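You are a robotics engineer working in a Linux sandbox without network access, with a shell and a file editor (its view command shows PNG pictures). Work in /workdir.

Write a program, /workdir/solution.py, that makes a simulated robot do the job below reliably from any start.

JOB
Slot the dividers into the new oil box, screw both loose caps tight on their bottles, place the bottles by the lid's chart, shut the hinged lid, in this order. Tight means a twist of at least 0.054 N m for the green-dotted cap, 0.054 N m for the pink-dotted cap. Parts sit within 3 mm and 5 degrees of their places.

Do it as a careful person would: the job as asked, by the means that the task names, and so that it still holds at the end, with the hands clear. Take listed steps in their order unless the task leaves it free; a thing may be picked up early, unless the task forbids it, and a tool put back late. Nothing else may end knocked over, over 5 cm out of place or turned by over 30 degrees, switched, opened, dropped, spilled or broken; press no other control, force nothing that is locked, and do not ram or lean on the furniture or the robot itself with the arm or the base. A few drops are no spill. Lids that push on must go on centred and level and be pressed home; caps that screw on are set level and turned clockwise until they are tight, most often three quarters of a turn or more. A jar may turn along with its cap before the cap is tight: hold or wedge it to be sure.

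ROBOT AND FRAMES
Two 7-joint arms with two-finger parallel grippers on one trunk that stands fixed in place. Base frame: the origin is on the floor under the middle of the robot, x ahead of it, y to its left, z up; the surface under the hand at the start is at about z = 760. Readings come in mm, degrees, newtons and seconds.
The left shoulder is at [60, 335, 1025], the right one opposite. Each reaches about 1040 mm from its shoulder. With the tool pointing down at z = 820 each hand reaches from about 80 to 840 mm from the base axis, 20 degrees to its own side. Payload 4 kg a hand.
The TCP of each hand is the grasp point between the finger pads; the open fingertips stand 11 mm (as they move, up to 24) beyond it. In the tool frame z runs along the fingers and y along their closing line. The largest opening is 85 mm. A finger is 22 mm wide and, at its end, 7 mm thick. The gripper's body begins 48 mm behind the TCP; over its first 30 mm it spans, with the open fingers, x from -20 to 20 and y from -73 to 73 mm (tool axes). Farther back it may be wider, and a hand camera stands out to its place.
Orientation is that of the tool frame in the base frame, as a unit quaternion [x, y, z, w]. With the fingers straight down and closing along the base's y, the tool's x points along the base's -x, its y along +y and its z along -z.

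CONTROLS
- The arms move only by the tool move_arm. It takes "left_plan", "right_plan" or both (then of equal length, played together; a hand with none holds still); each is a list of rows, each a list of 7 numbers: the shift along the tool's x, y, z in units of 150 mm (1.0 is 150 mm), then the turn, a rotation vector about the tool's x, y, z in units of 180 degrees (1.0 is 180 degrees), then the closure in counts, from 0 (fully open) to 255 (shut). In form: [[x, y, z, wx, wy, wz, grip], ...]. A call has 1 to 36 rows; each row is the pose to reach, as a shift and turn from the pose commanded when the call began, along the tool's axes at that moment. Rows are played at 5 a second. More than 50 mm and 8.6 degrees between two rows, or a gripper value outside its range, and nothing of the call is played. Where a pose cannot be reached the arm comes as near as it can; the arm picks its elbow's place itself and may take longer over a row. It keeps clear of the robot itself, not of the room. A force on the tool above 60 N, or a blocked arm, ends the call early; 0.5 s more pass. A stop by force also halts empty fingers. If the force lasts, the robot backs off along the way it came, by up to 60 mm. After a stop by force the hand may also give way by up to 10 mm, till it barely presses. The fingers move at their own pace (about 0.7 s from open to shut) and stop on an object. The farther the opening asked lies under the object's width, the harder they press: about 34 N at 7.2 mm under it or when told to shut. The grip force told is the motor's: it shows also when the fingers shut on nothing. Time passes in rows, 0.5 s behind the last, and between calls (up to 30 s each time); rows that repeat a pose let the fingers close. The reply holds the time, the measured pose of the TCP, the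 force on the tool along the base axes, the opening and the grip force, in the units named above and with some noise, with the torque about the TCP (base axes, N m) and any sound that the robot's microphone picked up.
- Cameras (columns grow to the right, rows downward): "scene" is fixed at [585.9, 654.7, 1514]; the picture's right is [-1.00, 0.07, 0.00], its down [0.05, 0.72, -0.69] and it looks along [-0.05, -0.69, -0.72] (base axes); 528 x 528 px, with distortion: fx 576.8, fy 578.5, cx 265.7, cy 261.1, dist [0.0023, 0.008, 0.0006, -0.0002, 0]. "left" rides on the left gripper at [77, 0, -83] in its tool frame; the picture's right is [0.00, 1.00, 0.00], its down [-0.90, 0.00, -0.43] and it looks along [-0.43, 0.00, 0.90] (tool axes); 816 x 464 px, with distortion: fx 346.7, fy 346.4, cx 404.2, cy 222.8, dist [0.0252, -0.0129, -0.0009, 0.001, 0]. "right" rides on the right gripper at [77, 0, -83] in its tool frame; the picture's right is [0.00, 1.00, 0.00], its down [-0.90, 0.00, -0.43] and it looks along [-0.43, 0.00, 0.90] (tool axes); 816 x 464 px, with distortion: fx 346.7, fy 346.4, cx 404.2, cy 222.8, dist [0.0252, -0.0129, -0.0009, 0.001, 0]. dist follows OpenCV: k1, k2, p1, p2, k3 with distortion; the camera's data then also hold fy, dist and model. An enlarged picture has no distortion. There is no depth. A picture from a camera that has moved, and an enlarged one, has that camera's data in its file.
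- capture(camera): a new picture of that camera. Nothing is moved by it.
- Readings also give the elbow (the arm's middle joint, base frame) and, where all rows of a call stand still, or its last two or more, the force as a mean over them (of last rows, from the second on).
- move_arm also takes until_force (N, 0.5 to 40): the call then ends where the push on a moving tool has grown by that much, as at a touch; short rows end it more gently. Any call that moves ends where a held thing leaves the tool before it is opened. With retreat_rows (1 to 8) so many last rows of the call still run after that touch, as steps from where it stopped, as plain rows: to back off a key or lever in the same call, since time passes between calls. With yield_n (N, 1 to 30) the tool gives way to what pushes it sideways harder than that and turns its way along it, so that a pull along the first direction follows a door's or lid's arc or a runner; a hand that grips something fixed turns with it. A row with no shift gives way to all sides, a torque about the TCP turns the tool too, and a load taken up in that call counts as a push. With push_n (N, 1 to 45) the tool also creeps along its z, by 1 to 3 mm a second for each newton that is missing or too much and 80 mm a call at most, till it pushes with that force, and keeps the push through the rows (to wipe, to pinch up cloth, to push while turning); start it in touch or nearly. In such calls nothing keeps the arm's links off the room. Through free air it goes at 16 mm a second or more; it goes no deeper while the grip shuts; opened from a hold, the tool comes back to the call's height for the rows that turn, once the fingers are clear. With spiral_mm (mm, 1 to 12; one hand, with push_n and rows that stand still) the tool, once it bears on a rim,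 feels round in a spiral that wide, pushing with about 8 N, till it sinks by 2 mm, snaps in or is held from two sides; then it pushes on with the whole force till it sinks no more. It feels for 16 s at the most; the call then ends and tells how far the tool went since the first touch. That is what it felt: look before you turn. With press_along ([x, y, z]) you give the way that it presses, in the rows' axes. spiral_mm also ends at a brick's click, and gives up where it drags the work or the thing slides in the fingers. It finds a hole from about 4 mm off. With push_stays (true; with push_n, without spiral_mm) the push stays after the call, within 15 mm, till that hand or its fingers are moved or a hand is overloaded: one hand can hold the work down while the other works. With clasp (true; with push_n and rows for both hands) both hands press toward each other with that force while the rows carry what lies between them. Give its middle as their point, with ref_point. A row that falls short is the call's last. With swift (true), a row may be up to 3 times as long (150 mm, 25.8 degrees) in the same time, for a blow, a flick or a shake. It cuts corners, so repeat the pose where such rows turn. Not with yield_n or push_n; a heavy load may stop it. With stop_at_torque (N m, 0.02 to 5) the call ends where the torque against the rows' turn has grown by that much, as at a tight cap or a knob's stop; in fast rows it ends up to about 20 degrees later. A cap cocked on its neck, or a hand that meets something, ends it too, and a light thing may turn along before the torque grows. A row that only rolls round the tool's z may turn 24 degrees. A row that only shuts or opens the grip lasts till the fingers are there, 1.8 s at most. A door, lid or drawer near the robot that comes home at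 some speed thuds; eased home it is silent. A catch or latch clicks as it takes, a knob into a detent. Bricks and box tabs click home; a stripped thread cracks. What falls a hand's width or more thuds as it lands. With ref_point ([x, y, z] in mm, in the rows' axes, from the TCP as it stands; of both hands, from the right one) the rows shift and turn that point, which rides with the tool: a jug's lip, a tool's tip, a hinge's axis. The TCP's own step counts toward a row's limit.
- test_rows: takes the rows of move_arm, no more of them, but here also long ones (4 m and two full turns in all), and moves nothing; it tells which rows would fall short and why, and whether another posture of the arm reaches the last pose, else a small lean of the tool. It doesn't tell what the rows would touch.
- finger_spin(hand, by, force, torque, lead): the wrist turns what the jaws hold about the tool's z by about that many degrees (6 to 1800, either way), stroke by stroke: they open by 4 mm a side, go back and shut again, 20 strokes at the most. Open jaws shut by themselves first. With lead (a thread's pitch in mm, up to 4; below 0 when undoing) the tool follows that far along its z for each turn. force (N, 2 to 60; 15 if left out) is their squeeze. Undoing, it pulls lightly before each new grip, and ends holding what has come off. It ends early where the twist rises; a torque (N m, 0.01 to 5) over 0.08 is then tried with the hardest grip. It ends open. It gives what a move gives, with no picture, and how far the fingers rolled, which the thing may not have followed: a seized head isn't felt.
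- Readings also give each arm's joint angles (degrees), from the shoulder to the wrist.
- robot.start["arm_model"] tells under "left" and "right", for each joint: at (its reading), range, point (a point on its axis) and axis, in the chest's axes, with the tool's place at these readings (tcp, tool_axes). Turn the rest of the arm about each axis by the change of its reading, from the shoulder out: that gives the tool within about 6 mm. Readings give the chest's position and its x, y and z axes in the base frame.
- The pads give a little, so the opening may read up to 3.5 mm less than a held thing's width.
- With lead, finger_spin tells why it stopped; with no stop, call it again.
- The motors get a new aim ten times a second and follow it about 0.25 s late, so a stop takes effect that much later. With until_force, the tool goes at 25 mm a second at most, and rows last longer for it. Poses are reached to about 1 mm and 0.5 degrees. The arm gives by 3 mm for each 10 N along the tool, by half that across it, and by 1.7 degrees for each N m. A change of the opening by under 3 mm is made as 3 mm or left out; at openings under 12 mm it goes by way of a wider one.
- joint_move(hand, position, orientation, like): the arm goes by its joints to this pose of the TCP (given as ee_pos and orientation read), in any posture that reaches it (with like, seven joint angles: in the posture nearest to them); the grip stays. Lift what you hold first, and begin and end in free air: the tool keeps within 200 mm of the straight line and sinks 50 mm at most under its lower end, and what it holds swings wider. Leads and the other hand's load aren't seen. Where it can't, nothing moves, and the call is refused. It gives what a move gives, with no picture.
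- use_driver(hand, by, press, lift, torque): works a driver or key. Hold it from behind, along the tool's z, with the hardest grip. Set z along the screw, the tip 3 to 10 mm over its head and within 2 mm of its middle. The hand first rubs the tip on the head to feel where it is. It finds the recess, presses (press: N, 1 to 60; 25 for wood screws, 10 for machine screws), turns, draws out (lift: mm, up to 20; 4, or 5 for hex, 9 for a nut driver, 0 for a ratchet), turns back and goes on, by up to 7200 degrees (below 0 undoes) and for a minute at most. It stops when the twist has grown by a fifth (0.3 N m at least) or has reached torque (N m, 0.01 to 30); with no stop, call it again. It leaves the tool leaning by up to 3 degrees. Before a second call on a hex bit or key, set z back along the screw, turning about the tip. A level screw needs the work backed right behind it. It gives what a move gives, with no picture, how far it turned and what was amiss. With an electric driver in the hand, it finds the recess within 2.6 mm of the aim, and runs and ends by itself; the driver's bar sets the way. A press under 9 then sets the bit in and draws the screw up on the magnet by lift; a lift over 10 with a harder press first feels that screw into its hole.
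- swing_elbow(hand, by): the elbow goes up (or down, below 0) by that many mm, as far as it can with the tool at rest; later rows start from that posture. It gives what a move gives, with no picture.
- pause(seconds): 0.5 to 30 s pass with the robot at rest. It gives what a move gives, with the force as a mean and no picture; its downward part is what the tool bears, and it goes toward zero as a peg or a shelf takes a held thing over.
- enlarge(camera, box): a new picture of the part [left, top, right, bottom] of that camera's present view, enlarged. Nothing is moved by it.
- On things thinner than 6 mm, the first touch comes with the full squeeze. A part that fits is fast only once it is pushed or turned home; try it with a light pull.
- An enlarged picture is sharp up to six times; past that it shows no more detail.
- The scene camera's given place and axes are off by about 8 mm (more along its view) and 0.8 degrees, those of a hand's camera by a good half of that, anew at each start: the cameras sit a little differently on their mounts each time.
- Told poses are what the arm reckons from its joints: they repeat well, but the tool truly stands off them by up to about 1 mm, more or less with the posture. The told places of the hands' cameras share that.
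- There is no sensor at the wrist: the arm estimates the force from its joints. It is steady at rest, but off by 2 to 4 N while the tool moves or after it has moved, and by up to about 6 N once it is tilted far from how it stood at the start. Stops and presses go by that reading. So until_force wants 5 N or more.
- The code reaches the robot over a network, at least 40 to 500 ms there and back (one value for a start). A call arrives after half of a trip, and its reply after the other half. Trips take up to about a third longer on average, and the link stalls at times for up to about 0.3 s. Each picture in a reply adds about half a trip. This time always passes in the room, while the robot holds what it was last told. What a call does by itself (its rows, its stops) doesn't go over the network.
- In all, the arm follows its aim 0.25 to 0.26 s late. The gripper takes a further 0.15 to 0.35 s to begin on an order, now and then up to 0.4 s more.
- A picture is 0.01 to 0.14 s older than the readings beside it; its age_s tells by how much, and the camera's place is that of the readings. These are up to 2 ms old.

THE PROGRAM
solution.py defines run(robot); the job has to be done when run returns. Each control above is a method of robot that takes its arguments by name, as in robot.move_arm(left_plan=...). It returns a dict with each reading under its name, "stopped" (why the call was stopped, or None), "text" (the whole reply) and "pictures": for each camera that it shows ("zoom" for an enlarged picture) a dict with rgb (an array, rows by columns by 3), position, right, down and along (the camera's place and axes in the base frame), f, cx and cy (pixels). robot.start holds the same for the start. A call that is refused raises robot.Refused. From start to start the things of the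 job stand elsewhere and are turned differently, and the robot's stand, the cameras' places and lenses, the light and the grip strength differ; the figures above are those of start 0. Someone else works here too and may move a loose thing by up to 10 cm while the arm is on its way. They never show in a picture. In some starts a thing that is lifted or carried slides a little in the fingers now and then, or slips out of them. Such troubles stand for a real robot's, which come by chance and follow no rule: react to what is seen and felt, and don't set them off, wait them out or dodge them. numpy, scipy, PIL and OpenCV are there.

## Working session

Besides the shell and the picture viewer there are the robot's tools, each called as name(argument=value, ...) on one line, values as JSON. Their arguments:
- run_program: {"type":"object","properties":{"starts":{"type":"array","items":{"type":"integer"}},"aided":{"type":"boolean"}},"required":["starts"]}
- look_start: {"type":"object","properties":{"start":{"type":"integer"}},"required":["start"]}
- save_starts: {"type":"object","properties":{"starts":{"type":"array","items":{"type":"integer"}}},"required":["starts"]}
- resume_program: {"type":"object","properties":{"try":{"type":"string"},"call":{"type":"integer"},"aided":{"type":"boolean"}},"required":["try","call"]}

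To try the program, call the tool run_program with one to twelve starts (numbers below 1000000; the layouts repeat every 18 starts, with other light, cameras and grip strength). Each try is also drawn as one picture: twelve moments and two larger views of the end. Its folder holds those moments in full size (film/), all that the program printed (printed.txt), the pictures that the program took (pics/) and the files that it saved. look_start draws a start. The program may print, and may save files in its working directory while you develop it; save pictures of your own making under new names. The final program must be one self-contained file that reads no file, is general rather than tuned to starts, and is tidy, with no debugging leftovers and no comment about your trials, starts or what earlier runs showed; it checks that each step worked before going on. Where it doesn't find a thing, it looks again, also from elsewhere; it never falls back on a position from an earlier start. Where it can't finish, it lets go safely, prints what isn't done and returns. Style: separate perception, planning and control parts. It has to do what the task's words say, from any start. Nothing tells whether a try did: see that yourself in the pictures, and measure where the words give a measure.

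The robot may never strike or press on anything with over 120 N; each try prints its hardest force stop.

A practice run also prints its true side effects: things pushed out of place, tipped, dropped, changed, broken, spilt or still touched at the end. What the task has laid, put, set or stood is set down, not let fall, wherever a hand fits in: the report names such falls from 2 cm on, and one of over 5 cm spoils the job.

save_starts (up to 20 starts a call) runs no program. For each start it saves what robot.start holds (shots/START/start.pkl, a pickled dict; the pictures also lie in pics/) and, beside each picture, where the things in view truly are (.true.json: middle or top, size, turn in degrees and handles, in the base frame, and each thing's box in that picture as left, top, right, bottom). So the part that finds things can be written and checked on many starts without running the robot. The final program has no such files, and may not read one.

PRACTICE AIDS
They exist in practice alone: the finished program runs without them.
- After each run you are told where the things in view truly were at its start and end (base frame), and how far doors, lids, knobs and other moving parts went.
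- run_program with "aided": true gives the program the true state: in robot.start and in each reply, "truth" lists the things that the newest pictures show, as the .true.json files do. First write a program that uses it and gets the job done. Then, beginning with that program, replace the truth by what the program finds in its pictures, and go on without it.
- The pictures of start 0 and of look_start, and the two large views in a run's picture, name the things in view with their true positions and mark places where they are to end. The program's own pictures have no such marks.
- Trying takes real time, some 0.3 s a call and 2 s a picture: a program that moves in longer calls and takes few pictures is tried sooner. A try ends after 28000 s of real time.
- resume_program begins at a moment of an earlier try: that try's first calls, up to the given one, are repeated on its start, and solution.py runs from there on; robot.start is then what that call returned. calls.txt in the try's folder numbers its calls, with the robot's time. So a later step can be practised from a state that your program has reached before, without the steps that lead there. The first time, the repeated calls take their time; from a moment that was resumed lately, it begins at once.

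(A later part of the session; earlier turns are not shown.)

```bash
cd /workdir; sed -n 420,580p src/20_perception.py; cat src/40_control.py
```

```text
def ground_at(world, point):
    if world.box.holds(point):
        return FLOOR_Z
    return MAT_Z if world.mat.margin(point) > -6.0 else TABLE_Z


def item_scores(colours, sheet, kind):
    """For each point of a rectified picture, how well it passes for the top of such an item.

    A cap shows a white ring round a dot, an open bottle a white disc in dark glass, and a
    lying cap or bottle a white patch with nothing white around it.
    """
    def least(image, inner, outer):
        return cv2.erode(cv2.dilate(np.nan_to_num(image, nan=-9.0), np.ones((3, 3), np.uint8)), sheet.ring(inner, outer))

    if kind == "lying":
        return least(paleness(colours), 0.0, 6.5) - np.fmax(mean_over(paleness(colours), sheet.ring(16.0, 18.0)), 0.8)
    if kind == "open":
        return least(paleness(colours), 0.0, 5.5) + np.minimum(least(-paleness(colours), 9.0, 10.0), -0.6)
    scores = [least(image, 8.6, 9.6) - mean_over(image, sheet.ring(0.0, 7.0)) for image in (whiteness(colours), greyness(colours))]
    return np.nan_to_num(np.minimum(np.maximum(*scores), least(whiteness(colours), 8.6, 9.6) - 0.5))


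def sightings_of_items(view, world):
    """Where one view seems to show an item: its score, its kind and the point of the ground under it."""
    box, found = world.box, []
    sheet = Sheet(box.centre + [-260.0, -180.0], box.centre + [200.0, 470.0], 1.0)
    for kind, height, least in (*((*pair, 0.12) for pair in HEIGHT.items()), ("lying", 20.0, 0.4)):
        points = sheet.at(MAT_Z - 3.0 + height)
        scores = item_scores(view.colours(points), sheet, kind)
        smooth = cv2.GaussianBlur(np.maximum(scores, 0.0), (0, 0), 1.5) * (scores > least)
        for index in zip(*np.nonzero((smooth > 0.0) & (smooth == maximum_filter(smooth, 15)))):
            ray = points[index] - view.position
            for ground in (TABLE_Z, MAT_Z, FLOOR_Z)[:2 + (kind == "bottle")]:
                point = view.position + ray * (ground + height - view.position[2]) / ray[2] - height * UP
                if ground_at(world, point) == ground and world.mat.margin(point) > -190.0 and not box.behind(point):
                    found.append((scores[index], kind, point))
    return found


def top_outline(item, _):
    """The edge of the dot on a cap, or of the dropper in an open bottle."""
    return round_edge(item.middle + HEIGHT[item.kind] / 2 * UP, *np.eye(3)[:2],
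                      DROPPER_RADIUS if item.kind == "open" else DOT_RADIUS, np.linspace(0.0, 2 * np.pi, 32, endpoint=False))


def lying_outline(item, eye):
    """The edges of the white side of a lying item's cap."""
    ends = item.top - HEIGHT["cap"] * item.axis, item.top
    side = unit(np.cross(item.axis, eye - item.top))
    arcs = [round_edge(end, np.cross(side, item.axis), side, CAP_RADIUS, np.linspace(-0.8, 0.8, 8)) for end in ends]
    edges = [replace(arc, outward=np.tile(s * item.axis, (8, 1))) for arc, s in zip(arcs, (-1.0, 1.0))]
    edges += [straight_edge(ends[0] + s * CAP_RADIUS * side + 1.5 * item.axis, ends[1] + s * CAP_RADIUS * side - 1.5 * item.axis,
                            s * side, 1.5) for s in (-1.0, 1.0)]
    return sum(edges[1:], edges[0])


def lying_item(kind, cap_middle, yaw):
    return Item(kind, cap_middle - (HEIGHT[kind] - HEIGHT["cap"] / 2) * heading(yaw), heading(yaw))


def fit_item(views, item, reach, swing=9.0):
    """The item fitted to the pictures near where it was, or None."""
    features = [paleness] if item.lying or item.kind == "open" else DOT_FEATURES
    for step in (1.0, 0.25):
        shapes = [item]
        if item.lying:
            middle = item.top - HEIGHT["cap"] / 2 * item.axis
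            shapes = [lying_item(item.kind, middle, azimuth(item.axis) + turn) for turn in np.arange(-swing, swing + 0.1, 6.0 * step)]
        shape, shift, contrast = best_match(views, shapes, lying_outline if item.lying else top_outline, features, reach, step)
        item, reach, swing = replace(item, base=shape.base + shift, axis=shape.axis), 1.0, 4.5
    return item if contrast > 0.15 else None


def disc_colour(view, middle, axis):
    first, second = np.linalg.svd(axis[None])[2][1:]
    rings = [round_edge(middle, first, second, radius, np.arange(8) * np.pi / 4).points for radius in (2.5, 5.0)]
    return np.median(view.colours(np.vstack(rings)), axis=0)


def label_colour(views, bottle):
    """The colour of the label, from the view that shows the most of it."""
    for view in sorted(views, key=lambda view: abs(unit(view.position - bottle.base) @ bottle.axis)):
        side = unit(np.cross(bottle.axis, view.position - bottle.base))
        arc = round_edge(bottle.base, np.cross(side, bottle.axis), side, BODY_RADIUS, np.linspace(-0.8, 0.8, 7)).points
        colour = np.median(view.colours(np.vstack([arc + h * bottle.axis for h in range(12, 27, 3)])), axis=0)
        if np.isfinite(colour).all():
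            return colour
    return None


def read_standing(views, kind, base):
    """The upright item, or overturned cap, on which at least two of the views agree; or None."""
    fits = [(view, fit_item([view], Item(kind, base, UP), 4.0)) for view in views]
    fits = [(view, fit.base, disc_colour(view, fit.top, UP)) for view, fit in fits if fit is not None]
    fits = [fit for fit in fits if norm(tint(fit[2]) - tint(np.median([other[2] for other in fits], axis=0))) < 0.2]
    if len(fits) < 2:
        return None
    views, bases, colours = zip(*fits)
    item = Item(kind, np.mean(bases, axis=0), UP, np.median(colours, axis=0))
    if kind == "open":
        return replace(item, colour=label_colour(views, item))
    return Item(kind, item.top, -UP) if kind == "cap" and saturation(item.colour) < 0.2 else item


def glass_around(views, point, distances):
    """For every five degrees round the point, how clearly a strip of glass shows at one of these distances."""
    spots = np.array([[point + out * heading(turn) + aside * heading(turn + 90.0) for aside in (-18.0, -6.0, -2.0, 2.0, 6.0, 18.0)]
                      for turn in np.arange(0.0, 360.0, 5.0) for out in distances])
    glass = np.nan_to_num([amber(view.colours(spots)) for view in views]).reshape(len(views), 72, len(distances), -1)
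    return (glass[..., 1:-1].mean(axis=3) - glass[..., [0, -1]].mean(axis=3)).max(axis=2).mean(axis=0)


def read_lying(views, point):
    """The lying item whose cap is over that point of the ground, or None."""
    shoulder, foot = (glass_around(views, point + 22.0 * UP, np.arange(*span, 1.5)) for span in ((12.0, 19.0), (45.0, 56.0)))
    glass = gaussian_filter1d(np.minimum(shoulder, foot), 1.0, mode="wrap")
    if glass.max() > 0.42:
        bottle = fit_item(views, lying_item("bottle", point + BODY_RADIUS * UP, 5.0 * glass.argmax() + 180.0), 4.0, 24.0)
        return bottle and replace(bottle, colour=label_colour(views, bottle))
    cap = fit_item(views, lying_item("cap", point + CAP_RADIUS * UP, 0.0), 4.0, 90.0)
    if cap is None:
        return None
    slant, sign, view = max(((s * unit(view.position - cap.middle) @ cap.axis, s, view) for view in views for s in (1.0, -1.0)),
                            key=lambda option: option[0])
    if slant < 0.2:
        return None
    dotted = saturation(disc_colour(view, cap.middle + sign * HEIGHT["cap"] / 2 * cap.axis, cap.axis)) > 0.28
    return lying_item("cap", cap.middle, azimuth(cap.axis * sign) + 180.0 * (not dotted))


def find_items(views, sightings):
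    """The bottles and caps among the sightings, a list for each view, that bear a closer look."""
    items, tried = [], []
    for _, kind, point in sorted(sum(sightings, []), key=lambda sighting: (sighting[1] == "lying", -sighting[0])):
        if (any(norm((item.top - point)[:2]) < 19.0 for item in items)
                or any(k == kind and norm(p - point) < 4.0 for k, p in tried)):
            continue
        tried.append((kind, point))
        if kind == "lying":
            showing = {view: p for view, seen in zip(views, sightings) for _, k, p in seen if k == kind and norm(p - point) < 9.0}
            item = read_lying(list(showing), np.mean(list(showing.values()), axis=0)) if len(showing) > 1 else None
        else:
            item = read_standing(views, kind, point)
        items += [item] * (item is not None)
    return items


def name_items(items, chart):
    """Gives each item whose colour shows the number of its dot on the chart."""
    def match(things, numbers):
        things = [thing for thing in things if thing.colour is not None]
        costs = np.array([[norm(tint(thing.colour) - tint(chart[number])) for number in numbers] for thing in things])
        for k, choice in zip(*linear_sum_assignment(costs.reshape(len(things), len(numbers)))):
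            things[k].number = numbers[choice]

    match([item for item in items if item.kind != "cap"], range(len(chart)))
    match([item for item in items if item.kind == "cap"], [item.number for item in items if item.kind == "open"])

# ======================================================================================
# Control
# ======================================================================================

EASY_POSTURE = [0.0, 20.0, 0.0, 80.0, 0.0, 80.0, 0.0]


def closure(opening):
    return float(np.clip(255.0 * (1.0 - opening / 85.0), 0.0, 255.0))


class Arm:
    """One arm. Rows count from the pose last commanded, so that pose is tracked here: each call
    ends a little off it at random, and a small filter averages those readings."""

    def __init__(self, robot, name):
        self.robot, self.name = robot, name
        self.reply, self.camera = robot.start, Camera()
        self.opening = self.width
        self.load = None                # points of the thing held, in the tool frame
        self.origin = None              # the pose in which it was grasped
        self.pose = pose(np.zeros(3), facing(name, self.read("ee_pos")))
        self.resync()

    def read(self, key):
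        return np.array(self.reply[f"{self.name}_{key}"], float)

    @property
    def width(self):
        return float(self.read("gripper_width"))

    def measured(self):
        """The pose as last read."""
        side, pitch, roll = Rotation.from_quat(self.read("orientation")).as_euler("ZYX", degrees=True)
        return pose(self.read("ee_pos"), self.pose[3] + wrap(side - self.pose[3]), -pitch, wrap(roll - 180.0))

    def resync(self):
        self.pose = self.measured()
        self.axes = axes(self.pose)
        self.doubt_shift, self.doubt_turn = 100.0, 10.0

    def look(self, target=None, half=None):
        """A picture from the hand's camera; with a target, enlarged to that far on either side."""
        self.reply = self.robot.pause(seconds=0.5)
        hand_pose = self.measured()
        if target is None:
            picture = self.robot.capture(camera=self.name)["pictures"][self.name]
        else:
            box = zoom_box(self.robot.start["pictures"][self.name], hand_pose, target, half)
            picture = self.robot.enlarge(camera=self.name, box=box)["pictures"]["zoom"]
        return View(self.camera, picture, hand_pose, self.width)

    def rows(self, poses, openings):
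        return [[*map(float, (p[:3] - self.pose[:3]) @ self.axes / 150.0),
                 *map(float, rotation_vector(self.axes.T @ axes(p)) / 180.0),
                 closure(opening)] for p, opening in zip(poses, openings)]

    def send(self, rows, **options):
        self.reply = self.robot.move_arm(**{f"{self.name}_plan": rows}, **options)

    def play(self, poses, openings, **options):
        """One call of move_arm. Tells whether the last pose was reached."""
        self.send(self.rows(poses, openings), **options)
        start, goal = self.pose, poses[-1]
        self.opening = openings[-1]
        self.pose = (start + goal) / 2
        found = self.measured()
        miss, twist = found[:3] - goal[:3], rotation_vector(axes(found) @ axes(goal).T)
        if self.reply["stopped"] or "push_n" in options or norm(miss) > 4.0 or norm(twist) > 2.5:
            self.resync()
            return False
        self.pose, self.axes = goal.copy(), axes(goal)
        self.doubt_shift += np.radians(norm(goal[:3] - start[:3])) ** 2 * self.doubt_turn + 0.002
        gain = self.doubt_shift / (self.doubt_shift + 0.16)
        self.pose[:3] += gain * miss
        self.doubt_shift *= 1.0 - gain
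        if norm(goal[3:] - start[3:]) > 1.0:
            gain = self.doubt_turn / (self.doubt_turn + 0.09)
            self.axes = rotation(gain * twist) @ self.axes
            self.doubt_turn = self.doubt_turn * (1.0 - gain) + 0.001
        return True

    def follow(self, goals, opening=None, shift=45.0, turn=8.0, **options):
        """Goes through the poses, as far as it gets. Tells whether the last one was reached."""
        poses = [p for a, b in zip([self.pose, *goals], goals) for p in between(a, b, shift, turn)]
        opening = self.opening if opening is None else opening
        while poses:
            poses, count = between(self.pose, poses[0], 49.0, 8.4) + poses[1:], 1
            while count < min(36, len(poses)) and np.abs(poses[count] - self.pose)[3:].sum() < 175.0:
                count += 1
            arrived = self.play(poses[:count], [opening] * count, **options)
            poses = poses[count:]
            if self.load is not None and self.width < 1.0:
                self.load = None
                raise Setback("the thing slipped out of the fingers")
            if self.reply["stopped"]:
                return False
        return arrived

    def move(self, goals, opening=None, **options):
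        """Like follow, in free air: the last pose has to be reached."""
        for _ in range(3):
            if self.follow(goals, opening, **options):
                return
            if self.reply["stopped"]:
                raise Setback(self.reply["stopped"])
            goals = goals[-1:]
        raise Setback("a pose is out of reach")

    def lower(self, goal, force=6.0, step=5.0):
        """Goes slowly until it touches or arrives. Tells how far above the goal it ended."""
        self.follow([goal], shift=step, until_force=force)
        return self.read("ee_pos")[2] - goal[2]

    def press(self, force):
        """Pushes along the tool with that force. Tells at what height it came to rest."""
        self.send([[0.0] * 6 + [closure(self.opening)]] * 5, push_n=force)
        self.resync()
        return self.pose[2]

    def feel_height(self, point, side, lean, force):
        """Presses with shut fingers on the point. Tells how far above it they came to rest."""
        touch = pose(point + pad_reach(lean) * UP - 18.0 * np.sin(np.radians(lean)) * heading(side), side, lean)
        self.move([raised(touch, 14.0)], 0.0)
        height = self.lower(raised(touch, -8.0), force, 3.0) - 8.0
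        self.rise(30.0)
        return height

    def rise(self, height):
        """Straight up from where the hand is, whatever it was told last."""
        self.resync()
        self.move([raised(self.pose, height)])

    def roll(self, degrees, step, **options):
        """Turns the tool about its own axis; clockwise, seen from behind, is positive."""
        turns = np.linspace(0.0, degrees, int(np.ceil(abs(degrees) / step)) + 1)[1:]
        self.send([[0.0] * 5 + [float(turn) / 180.0, closure(self.opening)] for turn in turns], **options)
        self.pose[3] -= degrees * (0.5 if self.reply["stopped"] else 1.0)
        self.resync()

    def jaws(self, opening):
        self.opening = opening
        self.send([[0.0] * 6 + [closure(opening)]])

    def grasp(self, points, width):
        """Shuts on a thing of that width, which then rides with the tool."""
        self.jaws(0.0)
        if not max(1.0, width - 3.5) < self.width < width + 1.5:
            raise Setback(f"the jaws closed to {self.width:.1f} mm on a thing {width:.0f} mm wide")
        self.origin = self.measured()
        self.load = in_tool(self.origin, points)

    def held(self):
        """Where the points of the thing held are now."""
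        return from_tool(self.measured(), self.load)

    def take_over(self, other, width):
        """Shuts on the thing that the other hand holds, which then lets go."""
        self.grasp(other.held(), width)
        other.release(20.0)

    def release(self, extra):
        self.load = None
        self.jaws(self.width + extra)

    def can_follow(self, goals):
        poses = [p for a, b in zip([self.pose, *goals], goals) for p in between(a, b, 200.0, 30.0)]
        reply = self.robot.test_rows(**{f"{self.name}_plan": self.rows(poses[:36], [self.opening] * 36)})
        return not reply.get(f"{self.name} hand would fall short")

    def travel(self, world, goal, opening=None, without=None):
        """Goes to the pose over whatever stands in the way."""
        self.raise_elbow()
        shape = hand_shape(max(self.width, opening or 0.0))
        if self.load is not None:
            shape = np.vstack([shape, self.load])
        self.move(route(self.name, Obstacles(world, without), shape, self.pose, goal), opening)

    def raise_elbow(self):
        """Turning the wrist lets the elbow drift down and out; this brings it back up."""
        sunk = SHOULDER[self.name][2] + wrist_and_elbow(self.name, self.pose)[1][2] - self.read("elbow")[2]
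        if sunk > 25.0:
            self.reply = self.robot.swing_elbow(hand=self.name, by=float(sunk))

    @property
    def twisted(self):
        """Whether the shoulder or the wrist has flipped over."""
        joints = self.read("joint angles")
        return bool(abs(joints[0]) > 100.0 or abs(joints[2]) > 100.0 or abs(joints[4]) > 90.0 or joints[5] < 10.0)

    def swing_to(self, goal):
        """Goes to a pose in free air by its joints, ending in an easy posture."""
        self.reply = self.robot.joint_move(hand=self.name, position=goal[:3].tolist(), like=EASY_POSTURE,
                                           orientation=Rotation.from_matrix(axes(goal)).as_quat().tolist())
        self.pose = goal
        self.resync()

    def spin(self, degrees, torque, lead):
        """Turns a cap until the twist reaches that torque. Tells whether it did."""
        self.reply = self.robot.finger_spin(hand=self.name, by=degrees, force=25.0, torque=torque, lead=lead)
        self.opening = self.width
        self.resync()
        return "rose to the torque" in (self.reply["stopped"] or "")
```

```bash
cd /workdir; cat src/30_planning.py
```

```text
# ======================================================================================
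# Planning
# ======================================================================================

SHOULDER = {"left": np.array([60.0, 335.0, 1025.0]), "right": np.array([60.0, -335.0, 1025.0])}
UPPER_ARM, FOREARM, WRIST_TO_TCP = 421.0, 314.4, 309.5
WRIST_RANGE = (265.0, 712.0)            # distance from the shoulder at which the arm is at ease
ROLL_RANGE = 160.0                      # either way from the direction in which the arm points
JAW_CLEARANCE = 12.0                    # the jaws come down this much wider than the thing


def best_of(plans, complaint):
    """Of pairs of a merit and a plan, the best plan."""
    if not plans:
        raise Setback(complaint)
    return max(plans, key=lambda plan: plan[0])[1]


def item_shape(item):
    """Points on a bottle or cap."""
    across = np.linalg.svd(item.axis[None])[2][1:]
    ring = np.array([heading(a)[:2] for a in range(0, 360, 45)]) @ across * item.radius
    return np.vstack([item.base + h * item.axis + ring for h in np.linspace(0.0, HEIGHT[item.kind], 4)])


def divider_shape(divider):
    return divider.middle + lattice(-divider.half * [1, 0, 1], divider.half * [1, 0, 1], 12.0) @ divider.axes.T


def top_edge(shape):
    """Of a divider's shape, the two ends of the edge that belongs on top."""
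    return shape.reshape(-1, 4, 3)[[0, -1], -1]


def between(start, goal, shift=15.0, turn=8.0):
    """Poses on the straight way from one pose to the other, the first left out."""
    change = goal - start
    swing = np.hypot(abs(change[3]) + abs(change[5]), change[4])
    count = int(max(1, np.ceil(norm(change[:3]) / shift), np.ceil(swing / turn)))
    return [start + change * k / count for k in range(1, count + 1)]


def tray(middle, frame, half_depth):
    """The five boards of the box or of its lid, each as middle, axes and half size."""
    half, boards = np.r_[BOX_HALF, half_depth], []
    for axis, end in ((0, 1), (0, -1), (1, 1), (1, -1), (2, 1)):
        size = half.copy()
        size[axis] = WALL / 2 if axis < 2 else (FLOOR_Z - MAT_Z) / 2
        boards.append((middle + end * (half[axis] - size[axis]) * frame[:, axis], frame, size))
    return boards


class Obstacles:
    """What stands on the table, as blocks and cylinders, but for the thing that is handled."""

    def __init__(self, world, without=None):
        box, self.mat = world.box, world.mat
        self.blocks = (
            tray(box.point(0.0, 0.0, (MAT_Z + RIM_Z) / 2), box.axes * [1, 1, -1], (RIM_Z - MAT_Z) / 2)
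            + tray(box.lid_point(world.lid, LID_LENGTH / 2, 0.0, LID_DEPTH / 2), box.lid_axes(world.lid), LID_DEPTH / 2))
        self.blocks += [(divider.middle, divider.axes, divider.half)
                        for divider in world.dividers + box.slots()[:world.seated] if divider is not without]
        self.blocks += [(np.r_[holder.middle[:2], MAT_Z], holder.axes, HOLDER_HALF) for holder in world.holders]
        self.cylinders = []
        for item in world.items:
            if item is not without:
                self.cylinders.append((item.base, item.axis, CAP_RADIUS, HEIGHT[item.kind]))
                if item.kind != "cap":
                    self.cylinders.append((item.base, item.axis, BODY_RADIUS, 37.0))

    def distance(self, points):
        """How far each point is from the nearest thing (the table and the mat aside)."""
        gaps = [np.abs((points - middle) @ frame) - half for middle, frame, half in self.blocks]
        for base, axis, radius, length in self.cylinders:
            along = (points - base) @ axis
            out = norm(points - base - along[:, None] * axis)
            gaps.append(np.c_[out - radius, np.abs(along - length / 2) - length / 2, np.full(len(out), -1e3)])
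        gaps = np.array(gaps)
        return (norm(np.maximum(gaps, 0.0)) + np.minimum(gaps.max(axis=2), 0.0)).min(axis=0)

    def clearance(self, shape, hand_poses, enough=30.0):
        """The least gap that a shape, riding with the tool, leaves at these poses."""
        points = np.vstack([p[:3] + shape @ axes(p).T for p in hand_poses])
        ground = np.where(self.mat.margin(points) > -2.0, MAT_Z, TABLE_Z)
        if np.any(points[:, 2] < ground - 0.5):
            return -10.0
        points = points[points[:, 2] < RIM_Z + LID_LENGTH + enough]
        return min(enough, self.distance(points).min()) if len(points) else enough


def facing(hand, point):
    return azimuth(point[:3] - SHOULDER[hand])


def unwound(hand, hand_pose):
    """The same pose, its side given by the angle that keeps the wrist nearest to mid-range."""
    middle = facing(hand, hand_pose)
    return pose(hand_pose[:3], middle + wrap(hand_pose[3] - middle), *hand_pose[4:])


def wrist_and_elbow(hand, hand_pose):
    """Where they are, from the shoulder, when the elbow is as high as it can be."""
    wrist = hand_pose[:3] - WRIST_TO_TCP * axes(hand_pose)[:, 2] - SHOULDER[hand]
    span = norm(wrist)
    rise = (np.arcsin(wrist[2] / span)
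            + np.arccos(np.clip((UPPER_ARM ** 2 + span ** 2 - FOREARM ** 2) / (2 * UPPER_ARM * span), -1.0, 1.0)))
    return wrist, UPPER_ARM * (np.cos(rise) * heading(azimuth(wrist)) + np.sin(rise) * UP)


def in_reach(hand, hand_pose, roll=ROLL_RANGE, bend=12.0):
    """Whether the arm takes that pose well away from its limits and from straight joints."""
    wrist, elbow = wrist_and_elbow(hand, hand_pose)
    forearm, tool, outward = (wrist - elbow) / FOREARM, axes(hand_pose)[:, 2], heading(azimuth(wrist))
    inward = forearm[2] * outward - (forearm @ outward) * UP
    bent = np.arccos(np.clip(forearm @ tool, -1.0, 1.0))
    return bool(WRIST_RANGE[0] < norm(wrist) < WRIST_RANGE[1] and elbow @ outward > 80.0
                and bend < np.degrees(bent) < 113.0 and tool @ inward > -0.5 * np.sin(bent)
                and abs(hand_pose[3] - facing(hand, hand_pose)) <= roll)


def drawn_into_reach(hand, hand_pose):
    """The pose, shifted toward or away from the shoulder as far as the arm's length needs it."""
    wrist = wrist_and_elbow(hand, hand_pose)[0]
    limits = np.sqrt(np.maximum(np.add(WRIST_RANGE, (-10.0, 10.0)) ** 2 - wrist[2] ** 2, 0.0))
    return shifted(hand_pose, (np.clip(norm(wrist[:2]), *limits) - norm(wrist[:2])) * heading(azimuth(wrist)))


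def route(hand, obstacles, shape, start, goal, margin=10.0):
    """Up, across and down again, as low as the way is free."""
    for height in max(start[2], goal[2]) + np.arange(0.0, 300.0, 12.0):
        corners = [raised(p, height - p[2]) for p in (start, goal)]
        across = [drawn_into_reach(hand, p) for p in corners[:1] + between(*corners, 20.0, 12.0)]
        if obstacles.clearance(shape, across) >= margin:
            break
    way = [start] + corners + [goal]
    way = [p for a, b in zip(way, way[1:]) if norm(b - a) > 0.5 for p in between(a, b, 44.0, 7.9)]
    return [drawn_into_reach(hand, p) for p in way[:-1]] + [goal]


def viewpoint(target, side, lean, distance, tilt=0.0):
    """The pose in which the hand's camera looks straight at the target from that far."""
    attitude = pose(np.zeros(3), side, lean, tilt)
    return shifted(attitude, target - axes(attitude) @ (CAMERA_AT + distance * CAMERA_ALONG))


def reachable_viewpoint(hand, world, target, side, lean, distance):
    """That viewpoint, slanted away from the shoulder and drawn back as far as it has to be."""
    obstacles, shape = Obstacles(world), hand_shape(85.0)
    outward = np.radians(side - facing(hand, target))
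    for extra, slant in product((0.0, 30.0, 60.0), (0.0, 8.0, 16.0, 24.0, 32.0, 40.0, -10.0, -20.0)):
        view = unwound(hand, viewpoint(target, side, lean + slant * np.cos(outward), distance + extra,
                                       -slant * np.sin(outward)))
        if in_reach(hand, view) and obstacles.clearance(shape, [view]) > 15.0:
            return view
    return None


def calibration_views(hand, world):
    """Poses that show the box from all round, near and far, and in different parts of the picture."""
    middle, way = world.box.point(0.0, 0.0, RIM_Z), 1.0 if hand == "right" else -1.0
    for turn, lean, distance, aside in ((140, 0, 270, 90), (140, 0, 270, -90), (50, 15, 200, 0), (-40, 15, 330, 60),
                                        (-130, 0, 220, -70), (-130, 0, 220, 70)):
        side = facing(hand, middle) + way * turn
        view = reachable_viewpoint(hand, world, middle + aside * heading(side + 90.0), side, lean, distance)
        if view is not None:
            yield view


def survey_view(hand, eye, target, side):
    """A pose with the camera near `eye` that has the target in the clear part of the picture."""
    changes = product((0.0, -40.0, 40.0, 80.0, 120.0), (0.0, 40.0, 80.0), (0.0, 20.0, -20.0))
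    for out, drop, turn in sorted(changes, key=lambda change: abs(change[0]) + 1.5 * change[1] + 2.5 * abs(change[2])):
        camera = eye + out * heading(facing(hand, eye)) - drop * UP
        sight = unit(target - camera) @ rotation((side + turn) * UP)
        attitude = pose(np.zeros(3), side + turn, np.degrees(np.arctan2(sight[0], -sight[2])) + 14.0,
                        np.degrees(np.arcsin(sight[1])) / 2)
        view = unwound(hand, shifted(attitude, camera - axes(attitude) @ CAMERA_AT))
        if in_reach(hand, view):
            return view
    return None


def pad_reach(lean):
    """How far below the TCP the lowest corner of a pad is at that lean."""
    return TIP * np.cos(np.radians(lean)) + PAD_HALF * np.sin(np.radians(abs(lean)))


def jaw_clearance(world, item):
    return JAW_CLEARANCE / 2 if world.box.holds(item.base) else JAW_CLEARANCE


def pad_line(item):
    """How near to its base the pads may come: they take bottles by the cap or neck."""
    return {"bottle": 44.0, "open": 42.0, "cap": 2.5}[item.kind]


def grasp_from_above(item, side, lean, shallow=0.0):
    point = item.base + (pad_line(item) + shallow + pad_reach(lean)) * UP
    return pose(point - 18.0 * np.sin(np.radians(lean)) * heading(side), side, lean)


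def grasp_lying(item, lean):
    """The hand leans over the item's top end; with a lean below 0 the camera is on that side."""
    along = heading(azimuth(item.axis))
    point = (item.base + (pad_line(item) + pad_reach(90.0 - abs(lean))) * along
             + (2.5 - item.radius + pad_reach(lean)) * UP)
    return pose(point, azimuth(along if lean < 0 else -along), lean)


def grasp_across(item, turn, aside):
    """Straight down on a lying item: on a cap, or on the body of a bottle."""
    point = item.base + (min(HEIGHT[item.kind] / 2, 22.0) + aside) * item.axis
    return pose(point + (2.5 - item.radius + TIP) * UP, azimuth(item.axis) + turn)


def moved_with(grasp, before, after):
    """The same grasp of an item that is not quite where it was."""
    turn = wrap(azimuth(after.axis) - azimuth(before.axis)) if before.lying else 0.0
    return pose(after.middle + rotation(turn * UP) @ (grasp[:3] - before.middle), grasp[3] + turn, *grasp[4:])


def delivery(grasp, point, target, side, lean):
    """The pose that brings a point of the thing, taken in that grasp, to the target.

    The point lies in the thing's middle plane, which the jaws have drawn to their own middle.
    """
    attitude = pose(np.zeros(3), side, lean)
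    return shifted(attitude, target - axes(attitude) @ (in_tool(grasp, point) * [1, 0, 1]))


def rate(hand, obstacles, shape, hand_pose, rise=60.0, roll=ROLL_RANGE):
    """The gap that the hand keeps on its way down to that pose, or None out of reach."""
    if not (in_reach(hand, hand_pose, roll) and in_reach(hand, raised(hand_pose, rise), roll)):
        return None
    return obstacles.clearance(shape, [raised(hand_pose, h) for h in np.linspace(0.0, rise, 4)], 12.0)


def best_side(hand, obstacles, opening, pose_at):
    """Of all sides, the pose with the most room and the least twist of the wrist, with its merit."""
    shape, options = hand_shape(opening), []
    for side in np.arange(-180.0, 180.0, 15.0):
        option = unwound(hand, pose_at(side))
        gap = rate(hand, obstacles, shape, option)
        if gap is not None and gap > 0.5:
            options.append((gap - abs(option[3] - facing(hand, option)) / 45.0, option))
    return max(options, key=lambda option: option[0], default=(-np.inf, None))


def plan_transfer(hand, world, item, target, leans=(0.0, 10.0, 18.0, 26.0)):
    """A grasp of an upright item, and the pose that stands it at the target."""
    obstacles, width = Obstacles(world, item), 2 * CAP_RADIUS
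    there, plans = replace(item, base=target), []
    for lean in leans:
        merit_down, down = best_side(hand, obstacles, width + jaw_clearance(world, there), lambda s: grasp_from_above(there, s, lean))
        if down is not None:
            merit_up, up = best_side(hand, obstacles, width + jaw_clearance(world, item), lambda s: grasp_from_above(item, s, lean))
            if up is not None:
                plans.append((min(merit_up, merit_down) - lean / 10.0, (up, down)))
    return best_of(plans, "no free grasp")


def plan_cap_grasp(hand, world, cap):
    """A grasp of an upright cap; a shallow one where the mat's edge is in the way."""
    obstacles = Obstacles(world, cap)
    for shallow in (0.0, MAT_Z - TABLE_Z - 1.0):
        _, grasp = best_side(hand, obstacles, 2 * CAP_RADIUS + JAW_CLEARANCE,
                             lambda side: grasp_from_above(cap, side, 0.0, shallow))
        if grasp is not None:
            return grasp
    raise Setback("no free grasp of the cap")


def grasp_divider(divider, side, lean):
    point = divider.top + (pad_reach(lean) - 13.0 - abs(lean) / 10.0) * UP
    return pose(point - 18.0 * np.sin(np.radians(lean)) * heading(side), side, lean)


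def leans_for_slot(world, slot):
    """The leans at which the right hand can bring a divider into the slot, each with its merit."""
    obstacles, shape = Obstacles(world), hand_shape(12.0)
    gaps = {lean: rate("right", obstacles, shape, unwound("right", grasp_divider(slot, slot.yaw, lean)), roll=166.0)
            for lean in (0.0, 10.0, -10.0, 20.0, -20.0, 28.0, -28.0)}
    return {lean: gap - abs(lean) / 4.0 for lean, gap in gaps.items() if gap is not None and gap > -1.0}


def plan_divider(world, divider, slot):
    """A grasp of a standing divider that will do for the slot too, the camera at its outer end."""
    obstacles, shape, plans = Obstacles(world, divider), hand_shape(24.0), []
    for (lean, merit), flip in product(leans_for_slot(world, slot).items(), (0.0, 180.0)):
        up, down = (unwound("right", grasp_divider(*where, lean)) for where in ((divider, divider.yaw + flip), (slot, slot.yaw)))
        gap = rate("right", obstacles, shape, up)
        if gap is not None and gap > -1.0:
            plans.append((min(merit, gap - abs(lean) / 4.0) - abs(up[3] - down[3]) / 90.0, up))
    return best_of(plans, "no free grasp of the divider")


def pinch_at(divider, along, flip, lean):
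    """The jaws round the long edges of a lying divider, their tips on the mat."""
    side = divider.yaw + flip
    point = np.r_[divider.middle[:2], MAT_Z + pad_reach(lean)] + along * heading(divider.yaw)
    return unwound("right", pose(point - TIP * np.sin(np.radians(lean)) * heading(side), side, lean))


def plan_pinch(world, divider, reach):
    """The pinch with the most room, up to that far from the divider's middle."""
    obstacles, shape, plans = Obstacles(world, divider), hand_shape(DIVIDER_HEIGHT + JAW_CLEARANCE), []
    for along, flip in product(np.linspace(-reach, reach, 21), (0.0, 180.0)):
        pinch = pinch_at(divider, along, flip, 0.0)
        gap = rate("right", obstacles, shape, pinch)
        if gap is not None and gap > -3.0:
            plans.append((min(gap, 6.0) - abs(along) / 30.0 - abs(pinch[3] - facing("right", pinch)) / 180.0, pinch))
    return best_of(plans, "no room to pinch the divider")


def lies_clear(world, divider):
    """Whether a lying divider is flat on the mat, with room for the jaws at its middle."""
    points = divider_shape(divider)
    return bool(divider.middle[2] < MAT_Z + 3.0 and Obstacles(world, divider).distance(points).min() > 3.0
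                and Obstacles(world, divider).clearance(hand_shape(DIVIDER_HEIGHT + JAW_CLEARANCE), [pinch_at(divider, 0.0, 0.0, 0.0)]) > 2.0)


def plan_to_lay_flat(world, divider):
    """A pinch of a divider that lies on or near something, and the pose that lays it on the bare mat."""
    obstacles, plans = Obstacles(world, divider), []
    pinch, shape = plan_pinch(world, divider, divider.length / 2 - 3.0), hand_shape(DIVIDER_HEIGHT + JAW_CLEARANCE)
    for spot, side in product(lattice((-110.0, -130.0, MAT_Z), (40.0, -90.0, MAT_Z), 15.0), (0.0, 90.0, 180.0, -90.0)):
        laid = replace(divider, middle=world.box.place(spot) + divider.half[1] * UP, yaw=world.box.yaw + side)
        down = unwound("right", delivery(pinch, np.r_[divider.middle[:2], laid.middle[2]], laid.middle, laid.yaw, 0.0))
        gaps = [rate("right", obstacles, shape, p) or 0.0 for p in (down, pinch_at(laid, 0.0, 0.0, 0.0))]
        room = min(*gaps, obstacles.distance(divider_shape(laid)).min(), world.mat.margin(divider_shape(laid)).min())
        if room > 6.0:
            plans.append((min(room, 12.0) - norm(down[:3] - pinch[:3]) / 100.0 - abs(down[3] - pinch[3]) / 90.0, down))
    return pinch, best_of(plans, "no free place for the divider")


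def plan_handover(world, divider, pinch):
    """Where the right hand offers a pinched divider, slanting up to the left; the left hand's pose
    at that end; and the roll with which it then brings the right edge to the top."""
    middle = world.box.point(-60.0, -95.0, MAT_Z + 95.0)
    offer = delivery(pinch, divider.middle, middle, -90.0, -30.0)
    way = np.sign((axes(offer) @ axes(pinch).T @ divider.axes[:, 2])[0])
    end = middle - (divider.length / 2 - 20.0 + TIP) * axes(offer)[:, 0]
    return offer, pose(end, 90.0 * (way - 1.0), 0.0, -60.0 * way), 90.0 * way


def plans_to_hold(world, item, grasp):
    """Ways for the right hand to hold the body of a bottle that hangs in the left hand.

    Each is the left hand's pose, and the right hand's poses in waiting and at the bottle.
    """
    obstacles, shape = Obstacles(world, item), hand_shape(45.0)
    for lift, across, side in product((60.0, 85.0), (10.0, -30.0, 50.0), (90.0, 75.0, 55.0)):
        base = world.box.point(-BOX_HALF[0] - 35.0, across, MAT_Z + lift)
        left = delivery(grasp, item.base, base, side, 0.0)
        hold = pose(base + 17.0 * UP, side, 85.0)
        waiting, hold = (shifted(hold, -back * axes(hold)[:, 2]) for back in (130.0, 13.0))
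        if (in_reach("left", left) and in_reach("right", hold) and in_reach("right", waiting)
                and obstacles.clearance(shape, [waiting, *between(waiting, hold, 40.0)]) > 6.0):
            yield left, waiting, hold


def free_spots(world, item, room=24.0):
    """Places on the mat where the item could stand with room around it, the nearest first."""
    mat = world.mat
    spots = lattice((*-mat.half, MAT_Z), (*mat.half, MAT_Z), 14.0) @ rotation(mat.yaw * UP).T + np.r_[mat.centre, 0.0]
    spots = spots[mat.margin(spots) > 22.0]
    obstacles = Obstacles(world, item)
    gaps = np.min([obstacles.distance(spots + h * UP) for h in (10.0, 50.0, 110.0)], axis=0)
    spots = spots[gaps > item.radius + room]
    return spots[np.argsort(norm(spots - item.middle))]


def room_to_turn(world, bottle, place):
    """Whether the left hand can turn all the way round on the bottle, were it to stand there."""
    sides = facing("left", place) + np.arange(-ROLL_RANGE, ROLL_RANGE + 1.0, 20.0)
    poses = [grasp_from_above(Item("bottle", place, UP), side, 0.0) for side in sides]
    return (in_reach("left", raised(poses[1], 60.0))
            and Obstacles(world, bottle).clearance(hand_shape(2 * CAP_RADIUS + JAW_CLEARANCE), poses) > 2.5)


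def plans_to_stand_up(hand, world, item):
    """Pairs of a grasp of a lying item and the pose that stands it on the mat, the best first."""
    obstacles, plans = Obstacles(world, item), []
    shape = hand_shape(2 * item.radius + JAW_CLEARANCE)
    spots = free_spots(world, item)
    for lean in (-22.0, -32.0, 45.0):
        grasp = unwound(hand, grasp_lying(item, lean))
        gap_up = rate(hand, obstacles, shape, grasp)
        if gap_up is None or gap_up < 0.5:
            continue
        for spot, side in product(spots[:80:5], np.arange(-180.0, 180.0, 20.0)):
            down = unwound(hand, delivery(grasp, item.base, spot, side, lean - 90.0 * np.sign(lean)))
            way = between(raised(grasp, 50.0), raised(down, 30.0), 100.0, 15.0)
            if all(in_reach(hand, p, 125.0, 25.0) for p in way[::-1]):
                gap = rate(hand, obstacles, shape, down, 40.0) or 0.0
                if gap > 5.0:
                    cost = abs(down[3] - grasp[3]) / 60.0 + norm(spot - item.middle) / 30.0 + abs(lean) / 8.0
                    plans.append((cost - min(gap, gap_up), grasp, down))
    return [plan[1:] for plan in sorted(plans, key=lambda plan: plan[0])]


def plan_to_lay_elsewhere(hand, world, item):
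    """A grasp of a lying item from above, and the pose that lays it where it is easily stood up."""
    obstacles, shape = Obstacles(world, item), hand_shape(2 * item.radius + JAW_CLEARANCE)
    grasps = [unwound(hand, grasp_across(item, turn, aside)) for aside, turn in product((0.0, 4.0, -4.0, 8.0, -8.0), (0.0, 180.0))]
    grasps = [grasp for grasp in grasps if (rate(hand, obstacles, shape, grasp) or 0.0) > 0.5][:2]
    for spot, turn, grasp in product(free_spots(world, item, 30.0)[::6], (90.0, -90.0, 45.0), grasps):
        middle = spot + item.radius * UP
        laid = replace(item, base=middle - HEIGHT[item.kind] / 2 * heading(turn), axis=heading(turn))
        down = unwound(hand, delivery(grasp, item.middle, middle, grasp[3] + turn - azimuth(item.axis), 0.0))
        later = unwound(hand, grasp_lying(laid, -22.0))
        if (all((rate(hand, obstacles, shape, p) or 0.0) > 5.0 for p in (down, later))
                and plans_to_stand_up(hand, replace(world, items=[laid if i is item else i for i in world.items]), laid)):
            return grasp, down
    raise Setback("no way to stand the thing up")


def lid_path(box, side, offset):
    """Poses and openings with which the open jaws, astride the lid, swing it shut.

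    The far finger pushes the lid over; then the lid sinks onto the near one and rides it down.
    """
    path = []
    for angle in np.arange(LID_OPEN, 3.9, -2.0):
        slant = np.interp(angle, [0.0, 50.0, 70.0], [45.0, 40.0, 28.0])
        attitude = pose(np.zeros(3), box.yaw + side, 0.0, -slant * np.sign(side))
        along = axes(attitude)[:, 2]
        across = np.cross(along, box.axes[:, 1])
        across *= np.sign(across[2])
        lip, back = (box.lid_point(angle, LID_LENGTH, offset, out) for out in (0.0, LID_DEPTH))
        opening = np.interp(angle, [20.0, 40.0, 62.0, 80.0], [85.0, 58.0, 58.0, 85.0])
        tip = np.interp(opening, [45.0, 65.0, 85.0], [21.7, 17.5, 11.0])
        bite = np.interp(angle, [4.0, 14.0, 60.0, 90.0], [4.0, 15.0, 15.0, 11.0])
        pushing = np.clip((angle - 50.0) / 6.0, 0.0, 1.0)
        middle = pushing * (back @ across - opening / 2) + (1 - pushing) * (lip @ across + opening / 2)
        depth = (max(lip @ along, back @ along) + bite) - tip
        point = lip + (middle - lip @ across) * across + (depth - lip @ along) * along
        path.append((shifted(attitude, point), opening))
        if angle == LID_OPEN:
            path = [(shifted(path[0][0], gap * across), opening) for gap in (12.0, 8.0, 4.0, 0.0)]
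    return path + [(shifted(path[-1][0], -gap * across), opening) for gap in (2.0, 4.0, 6.0)]
```

```bash
cd /workdir; sed -n 1,290p src/50_job.py
```

```text
# ======================================================================================
# The job
# ======================================================================================

PARK = {"left": pose((500.0, 460.0, 1050.0), 0.0), "right": pose((500.0, -460.0, 1050.0), 0.0)}
OVERVIEWS = ((500.0, -40.0, 1120.0), (590.0, -80.0, 1060.0), (420.0, -40.0, 1120.0), (540.0, -180.0, 1080.0))
SURVEY_PLACES = ((-30.0, 30.0, 0.0), (-30.0, 290.0, 0.0), (-190.0, 200.0, 90.0),      # x, y from the box; side
                 (-90.0, 400.0, 0.0), (70.0, 170.0, 0.0), (-90.0, -90.0, 0.0))
TIGHT_TWIST = 0.10                      # N m; well above the 0.054 N m that count as tight
THREAD_PITCH = 3.3
STROKE = 310.0                          # as far as the wrist turns a cap in one go
HOVER = 45.0                            # height above a grasp from which the last look is taken
PLACED_WELL, PLACED_WITHIN = 2.0, 3.0   # how near to its place a bottle should be, and has to be
SETBACKS_PER_STEP = 8


class Job:
    def __init__(self, robot):
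        self.robot = robot
        self.left, self.right = Arm(robot, "left"), Arm(robot, "right")
        self.world = World()
        self.chart = None
        self.loose = set()              # the numbers of the bottles whose caps are not tight yet
        self.placings = Counter()       # how often each bottle has been set in its cell

    # ---- looking -------------------------------------------------------------------

    def find_box(self, arm):
        for point in OVERVIEWS:
            arm.move([unwound(arm.name, pose(point, 180.0))], 0.0)
            view = arm.look()
            arm.camera.grey = commonest_grey(view)
            box = spot_box(view)
            if box is not None:
                self.world.box, self.world.mat = box, Mat(box.centre, np.full(2, 500.0), 0.0)
                return view
        raise Setback("the box is not in sight")

    def calibrate(self, arm):
        """Finds how the hand's camera really sits, from the box as it shows in several poses."""
        world, views = self.world, []
        for view_pose in calibration_views(arm.name, world):
            arm.travel(world, view_pose, 85.0)
            views.append(arm.look(world.box.point(0.0, 0.0, RIM_Z), 160.0))
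        arm.camera.mount = np.zeros(6)
        arm.camera.grey = np.nanmedian([grey_of_mat(view, world.box) for view in views], axis=0)
        box = fit_box(views, world.box, calibrate=True)
        if box is None:
            raise Setback("the views of the box do not agree")
        world.box = box
        return views

    def check_box(self, view):
        box = locate_box(view, self.world.box)
        if box is None:
            raise Setback("the box is not where it was")
        self.world.box = box

    def look_at_box(self, arm, side):
        """Finds the box anew from above."""
        middle = self.world.box.point(0.0, 0.0, RIM_Z)
        for turn, height in ((0.0, 270.0), (0.0, 420.0), (70.0, 420.0), (-70.0, 420.0)):
            view_pose = survey_view(arm.name, middle + height * UP + 60.0 * heading(side + turn), middle, side + turn)
            if view_pose is not None:
                arm.travel(self.world, view_pose)
                with suppress(Setback):
                    return self.check_box(arm.look())
        raise Setback("the box is not in sight")

    def survey_dividers(self, arm):
        """Looks from two sides, and from more while dividers are missing."""
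        world, views = self.world, []
        middle = world.box.point(-10.0, -190.0, MAT_Z + 15.0)
        for x, y in ((-130.0, -190.0), (110.0, -190.0), (-10.0, -100.0), (-10.0, -290.0)):
            view_pose = survey_view(arm.name, world.box.point(x, y, MAT_Z + 360.0), middle, 90.0)
            if view_pose is not None:
                arm.travel(world, view_pose, 0.0)
                views.append(Mosaic([arm.look(middle, 175.0), arm.look()]))
            if len(views) > 1:
                world.dividers = find_dividers(views, world)
                if len(world.dividers) == 4 - world.seated:
                    world.holders = world.holders or list(world.dividers)
                    return

    def survey_items(self, arm):
        """Looks from two places, and from more until nine bottles and their caps are counted."""
        world, views, sightings = self.world, [], []
        middle = world.box.point(-40.0, 160.0, MAT_Z + 30.0)
        for x, y, side in SURVEY_PLACES:
            view_pose = survey_view(arm.name, world.box.point(x, y, MAT_Z + 470.0), middle, side)
            if view_pose is None:
                continue
            arm.travel(world, view_pose, 0.0)
            whole = arm.look()
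            world.box = locate_box(whole, world.box) or world.box
            views.append(Mosaic([arm.look(middle + s * 60.0 * heading(side), 240.0) for s in (-1.0, 1.0)] + [whole]))
            sightings.append(sightings_of_items(views[-1], world))
            if len(views) > 1:
                world.items = find_items(views, sightings)
                name_items(world.items, self.chart)
                kinds = [item.kind for item in world.items]
                numbers = [item.number for item in world.items if item.kind != "cap"]
                if len(numbers) == 9 and None not in numbers and kinds.count("cap") == kinds.count("open"):
                    return
        raise Setback("not all bottles and caps are in sight")

    def look_at_chart(self, arm):
        box = self.world.box
        middle = box.lid_point(LID_OPEN, CHART_ROWS[1], 0.0, CHART_DEPTH)
        for turn, lean, distance in ((-170.0, -28.0, 290.0), (-150.0, -20.0, 330.0), (170.0, -35.0, 260.0)):
            view_pose = reachable_viewpoint(arm.name, self.world, middle, box.yaw + turn, lean, distance)
            if view_pose is not None:
                arm.travel(self.world, view_pose, 85.0)
                self.chart = read_chart(arm.look(middle, 140.0), box)
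                if self.chart is not None:
                    return
        raise Setback("the chart cannot be read")

    def look_closely(self, arm, item):
        """Corrects the item's place from near by."""
        found = fit_item([arm.look(item.top, 55.0)], item, 7.0)
        if found is None:
            raise Setback("the thing is not where it was")
        item.base, item.axis = found.base, found.axis

    def off_centre(self, arm, bottles):
        """Measures from near by which of the bottles in the box stand too far from their cells' middles."""
        self.look_at_box(arm, 0.0)
        view = arm.look(self.world.box.point(0.0, 0.0, RIM_Z), 150.0)
        self.check_box(view)
        for bottle in bottles:
            bottle.base = (fit_item([view], bottle, 4.0) or bottle).base
        return [bottle for bottle in bottles if norm(bottle.base - self.world.box.cell(bottle.number))
                > (PLACED_WELL if self.placings[bottle.number] < 3 else PLACED_WITHIN)]

    # ---- handling ------------------------------------------------------------------

    def park(self, arm):
        if self.world.box is None or (arm.twisted and arm.pose[2] > 1020.0):
            arm.swing_to(PARK[arm.name])
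        elif norm(arm.pose - PARK[arm.name]) > 20.0:
            arm.travel(self.world, PARK[arm.name])
            if arm.twisted:
                arm.swing_to(PARK[arm.name])

    def other(self, arm):
        return self.right if arm is self.left else self.left

    def take(self, arm, item, grasp, width=None):
        """Looks at the item from just above, grasps and lifts it. Gives the grasp as it was made."""
        width = width or 2 * (NECK_RADIUS if item.kind == "open" else CAP_RADIUS)
        arm.travel(self.world, raised(grasp, HOVER), width + jaw_clearance(self.world, item))
        planned = replace(item)
        self.look_closely(arm, item)
        grasp = moved_with(grasp, planned, item)
        arm.move([raised(grasp, 22.0)])
        if arm.lower(grasp) > 2.0:
            raise Setback("the fingers came down on something")
        arm.grasp(item_shape(item), width)
        arm.move([raised(arm.pose, 50.0)], shift=15.0)
        return arm.origin

    def put(self, arm, item, down, extra=JAW_CLEARANCE, hover=14.0):
        """Carries the held item over the pose, sets it down by touch and lets go."""
        arm.travel(self.world, raised(down, hover + 12.0), without=item)
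        arm.move([raised(down, hover)])
        if arm.lower(raised(down, -2.5)) > 11.5:
            raise Setback("the thing met something before it was down")
        arm.release(extra)

    def lay_elsewhere(self, arm, item):
        up, down = plan_to_lay_elsewhere(arm.name, self.world, item)
        spot = down[:3] + axes(down) @ in_tool(up, item.middle)
        grasp = self.take(arm, item, up, 2 * item.radius)
        self.put(arm, item, delivery(grasp, item.middle, spot, down[3], 0.0))
        arm.rise(40.0)

    def stand_up(self, arm, item):
        for up, down in plans_to_stand_up(arm.name, self.world, item)[:12]:
            if arm.can_follow([raised(up, 90.0), up, raised(up, 90.0), raised(down, 60.0), down]):
                break
        else:
            return self.lay_elsewhere(arm, item)
        spot = down[:3] + axes(down) @ in_tool(up, item.base)
        grasp = self.take(arm, item, up)
        self.put(arm, item, delivery(grasp, item.base, spot, *down[3:5]))
        item.base, item.axis = spot, UP
        arm.move([shifted(arm.pose, 25.0 * UP - 25.0 * axes(arm.pose)[:, 2])])
        self.park(arm)

    def set_aside(self, arm, item, spot):
        up, down = plan_transfer(arm.name, self.world, item, spot)
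        grasp = self.take(arm, item, up)
        self.put(arm, item, delivery(grasp, item.base, spot, *down[3:5]))
        item.base = spot
        arm.rise(30.0)

    def put_in_cell(self, arm, bottle):
        world, over_rim = self.world, RIM_Z - FLOOR_Z + 10.0
        up, down = plan_transfer(arm.name, world, bottle, world.box.cell(bottle.number))
        self.look_at_box(arm, down[3])
        grasp = self.take(arm, bottle, up)
        self.put(arm, bottle, delivery(grasp, bottle.base, world.box.cell(bottle.number), *down[3:5]), JAW_CLEARANCE / 2, over_rim)
        self.placings[bottle.number] += 1
        arm.rise(30.0)

    def take_divider(self, divider, slot):
        """Grasps and lifts a standing divider."""
        arm, up = self.right, plan_divider(self.world, divider, slot)
        arm.travel(self.world, raised(up, HOVER), 24.0)
        if fit_divider([arm.look()], [divider], 4.0) is None:
            raise Setback("the divider is not where it was")
        arm.move([raised(up, 18.0)])
        if arm.lower(up) > 2.0:
            raise Setback("the fingers came down on something")
        arm.grasp(divider_shape(divider), DIVIDER_THICKNESS)
        arm.move([raised(arm.pose, 50.0)], shift=15.0)

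    def pinch(self, divider, grasp):
        """Takes a lying divider by its long edges and lifts it."""
        arm = self.right
        arm.travel(self.world, raised(grasp, HOVER), DIVIDER_HEIGHT + JAW_CLEARANCE)
        if fit_divider([arm.look()], [divider], 8.0) is None:
            raise Setback("the divider is not where it was")
        arm.move([raised(grasp, 16.0)])
        arm.lower(raised(grasp, -6.0), 5.0, 2.0)
        arm.grasp(divider_shape(divider), DIVIDER_HEIGHT - 1.0)
        arm.move([raised(arm.pose, 50.0)], shift=15.0)

    def lay_flat(self, divider):
        up, down = plan_to_lay_flat(self.world, divider)
        self.pinch(divider, up)
        self.put(self.right, divider, down)
        self.right.rise(40.0)

    def turn_on_edge(self, divider, slot):
        """The right hand picks up a flat divider and takes it anew from the left one, which rolls it."""
        world, left, right = self.world, self.left, self.right
        lean = best_of([(merit, lean) for lean, merit in leans_for_slot(world, slot).items() if lean <= 0.0], "the slot is out of reach")
        self.pinch(divider, plan_pinch(world, divider, 8.0))
        offer, hold, roll = plan_handover(world, divider, right.origin)
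        right.travel(world, offer, without=divider)
        left.travel(world, backed(hold, 50.0), 24.0)
        left.move([hold], shift=15.0)
        left.take_over(right, DIVIDER_THICKNESS)
        right.move([backed(right.pose, 50.0)], 24.0 + DIVIDER_HEIGHT)
        left.roll(roll, 10.0)
        top = top_edge(left.held()).mean(axis=0)
        grasp = delivery(grasp_divider(slot, slot.yaw, lean), slot.top, top, offer[3], offer[4] + lean)
        right.move([backed(grasp, 40.0)], 24.0)
        right.move([grasp], shift=10.0)
        right.take_over(left, DIVIDER_THICKNESS)
        right.origin = unwound(right.name, grasp_divider(world.holders[0], world.holders[0].yaw, lean))
        left.move([backed(left.pose, 50.0)])
        self.park(left)

    def insert(self, divider):
        """Takes the divider that the hand holds to the next slot, lines its end up with the groove and lowers it."""
        world, arm, depth = self.world, self.right, RIM_Z - FLOOR_Z
        ends = top_edge(arm.load)
        held, edge = ends.mean(axis=0) * [1, 0, 1], ends[1] - ends[0]
        lean = np.degrees(np.arctan(edge[2] / edge[0]))

        def seated(along, above):
            slot = world.box.slots()[world.seated]
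            attitude = pose(slot.top + along * heading(slot.yaw) + above * UP, slot.yaw, lean)
            return unwound(arm.name, shifted(attitude, -axes(attitude) @ held))

        for nudge in (0.0, -0.9, 0.9, -1.8, 1.8):
            arm.travel(world, seated(25.0, depth + 22.0), without=divider)
            self.check_box(arm.look())
            now = arm.measured()
            top, along = from_tool(now, held), heading(now[3])
            offset = end_offset(arm.look(top + divider.length / 2 * along - 20.0 * UP, 35.0), top, along, divider.length)
            held = held + (offset or 0.0) * along @ axes(now)
            arm.travel(world, seated(nudge, depth + 22.0), without=divider)
            arm.move([seated(nudge, depth + 9.0)])
            if arm.lower(seated(nudge, depth - 10.0), 5.0, 2.5) < 2.0:
                break
            arm.rise(22.0)
        else:
            raise Setback("the divider does not find its grooves")
        if arm.lower(seated(nudge, -1.5), 8.0) > 10.5:
            raise Setback("the divider did not go in")
        arm.release(9.0)
        arm.rise(28.0)
        world.dividers.remove(divider)
```

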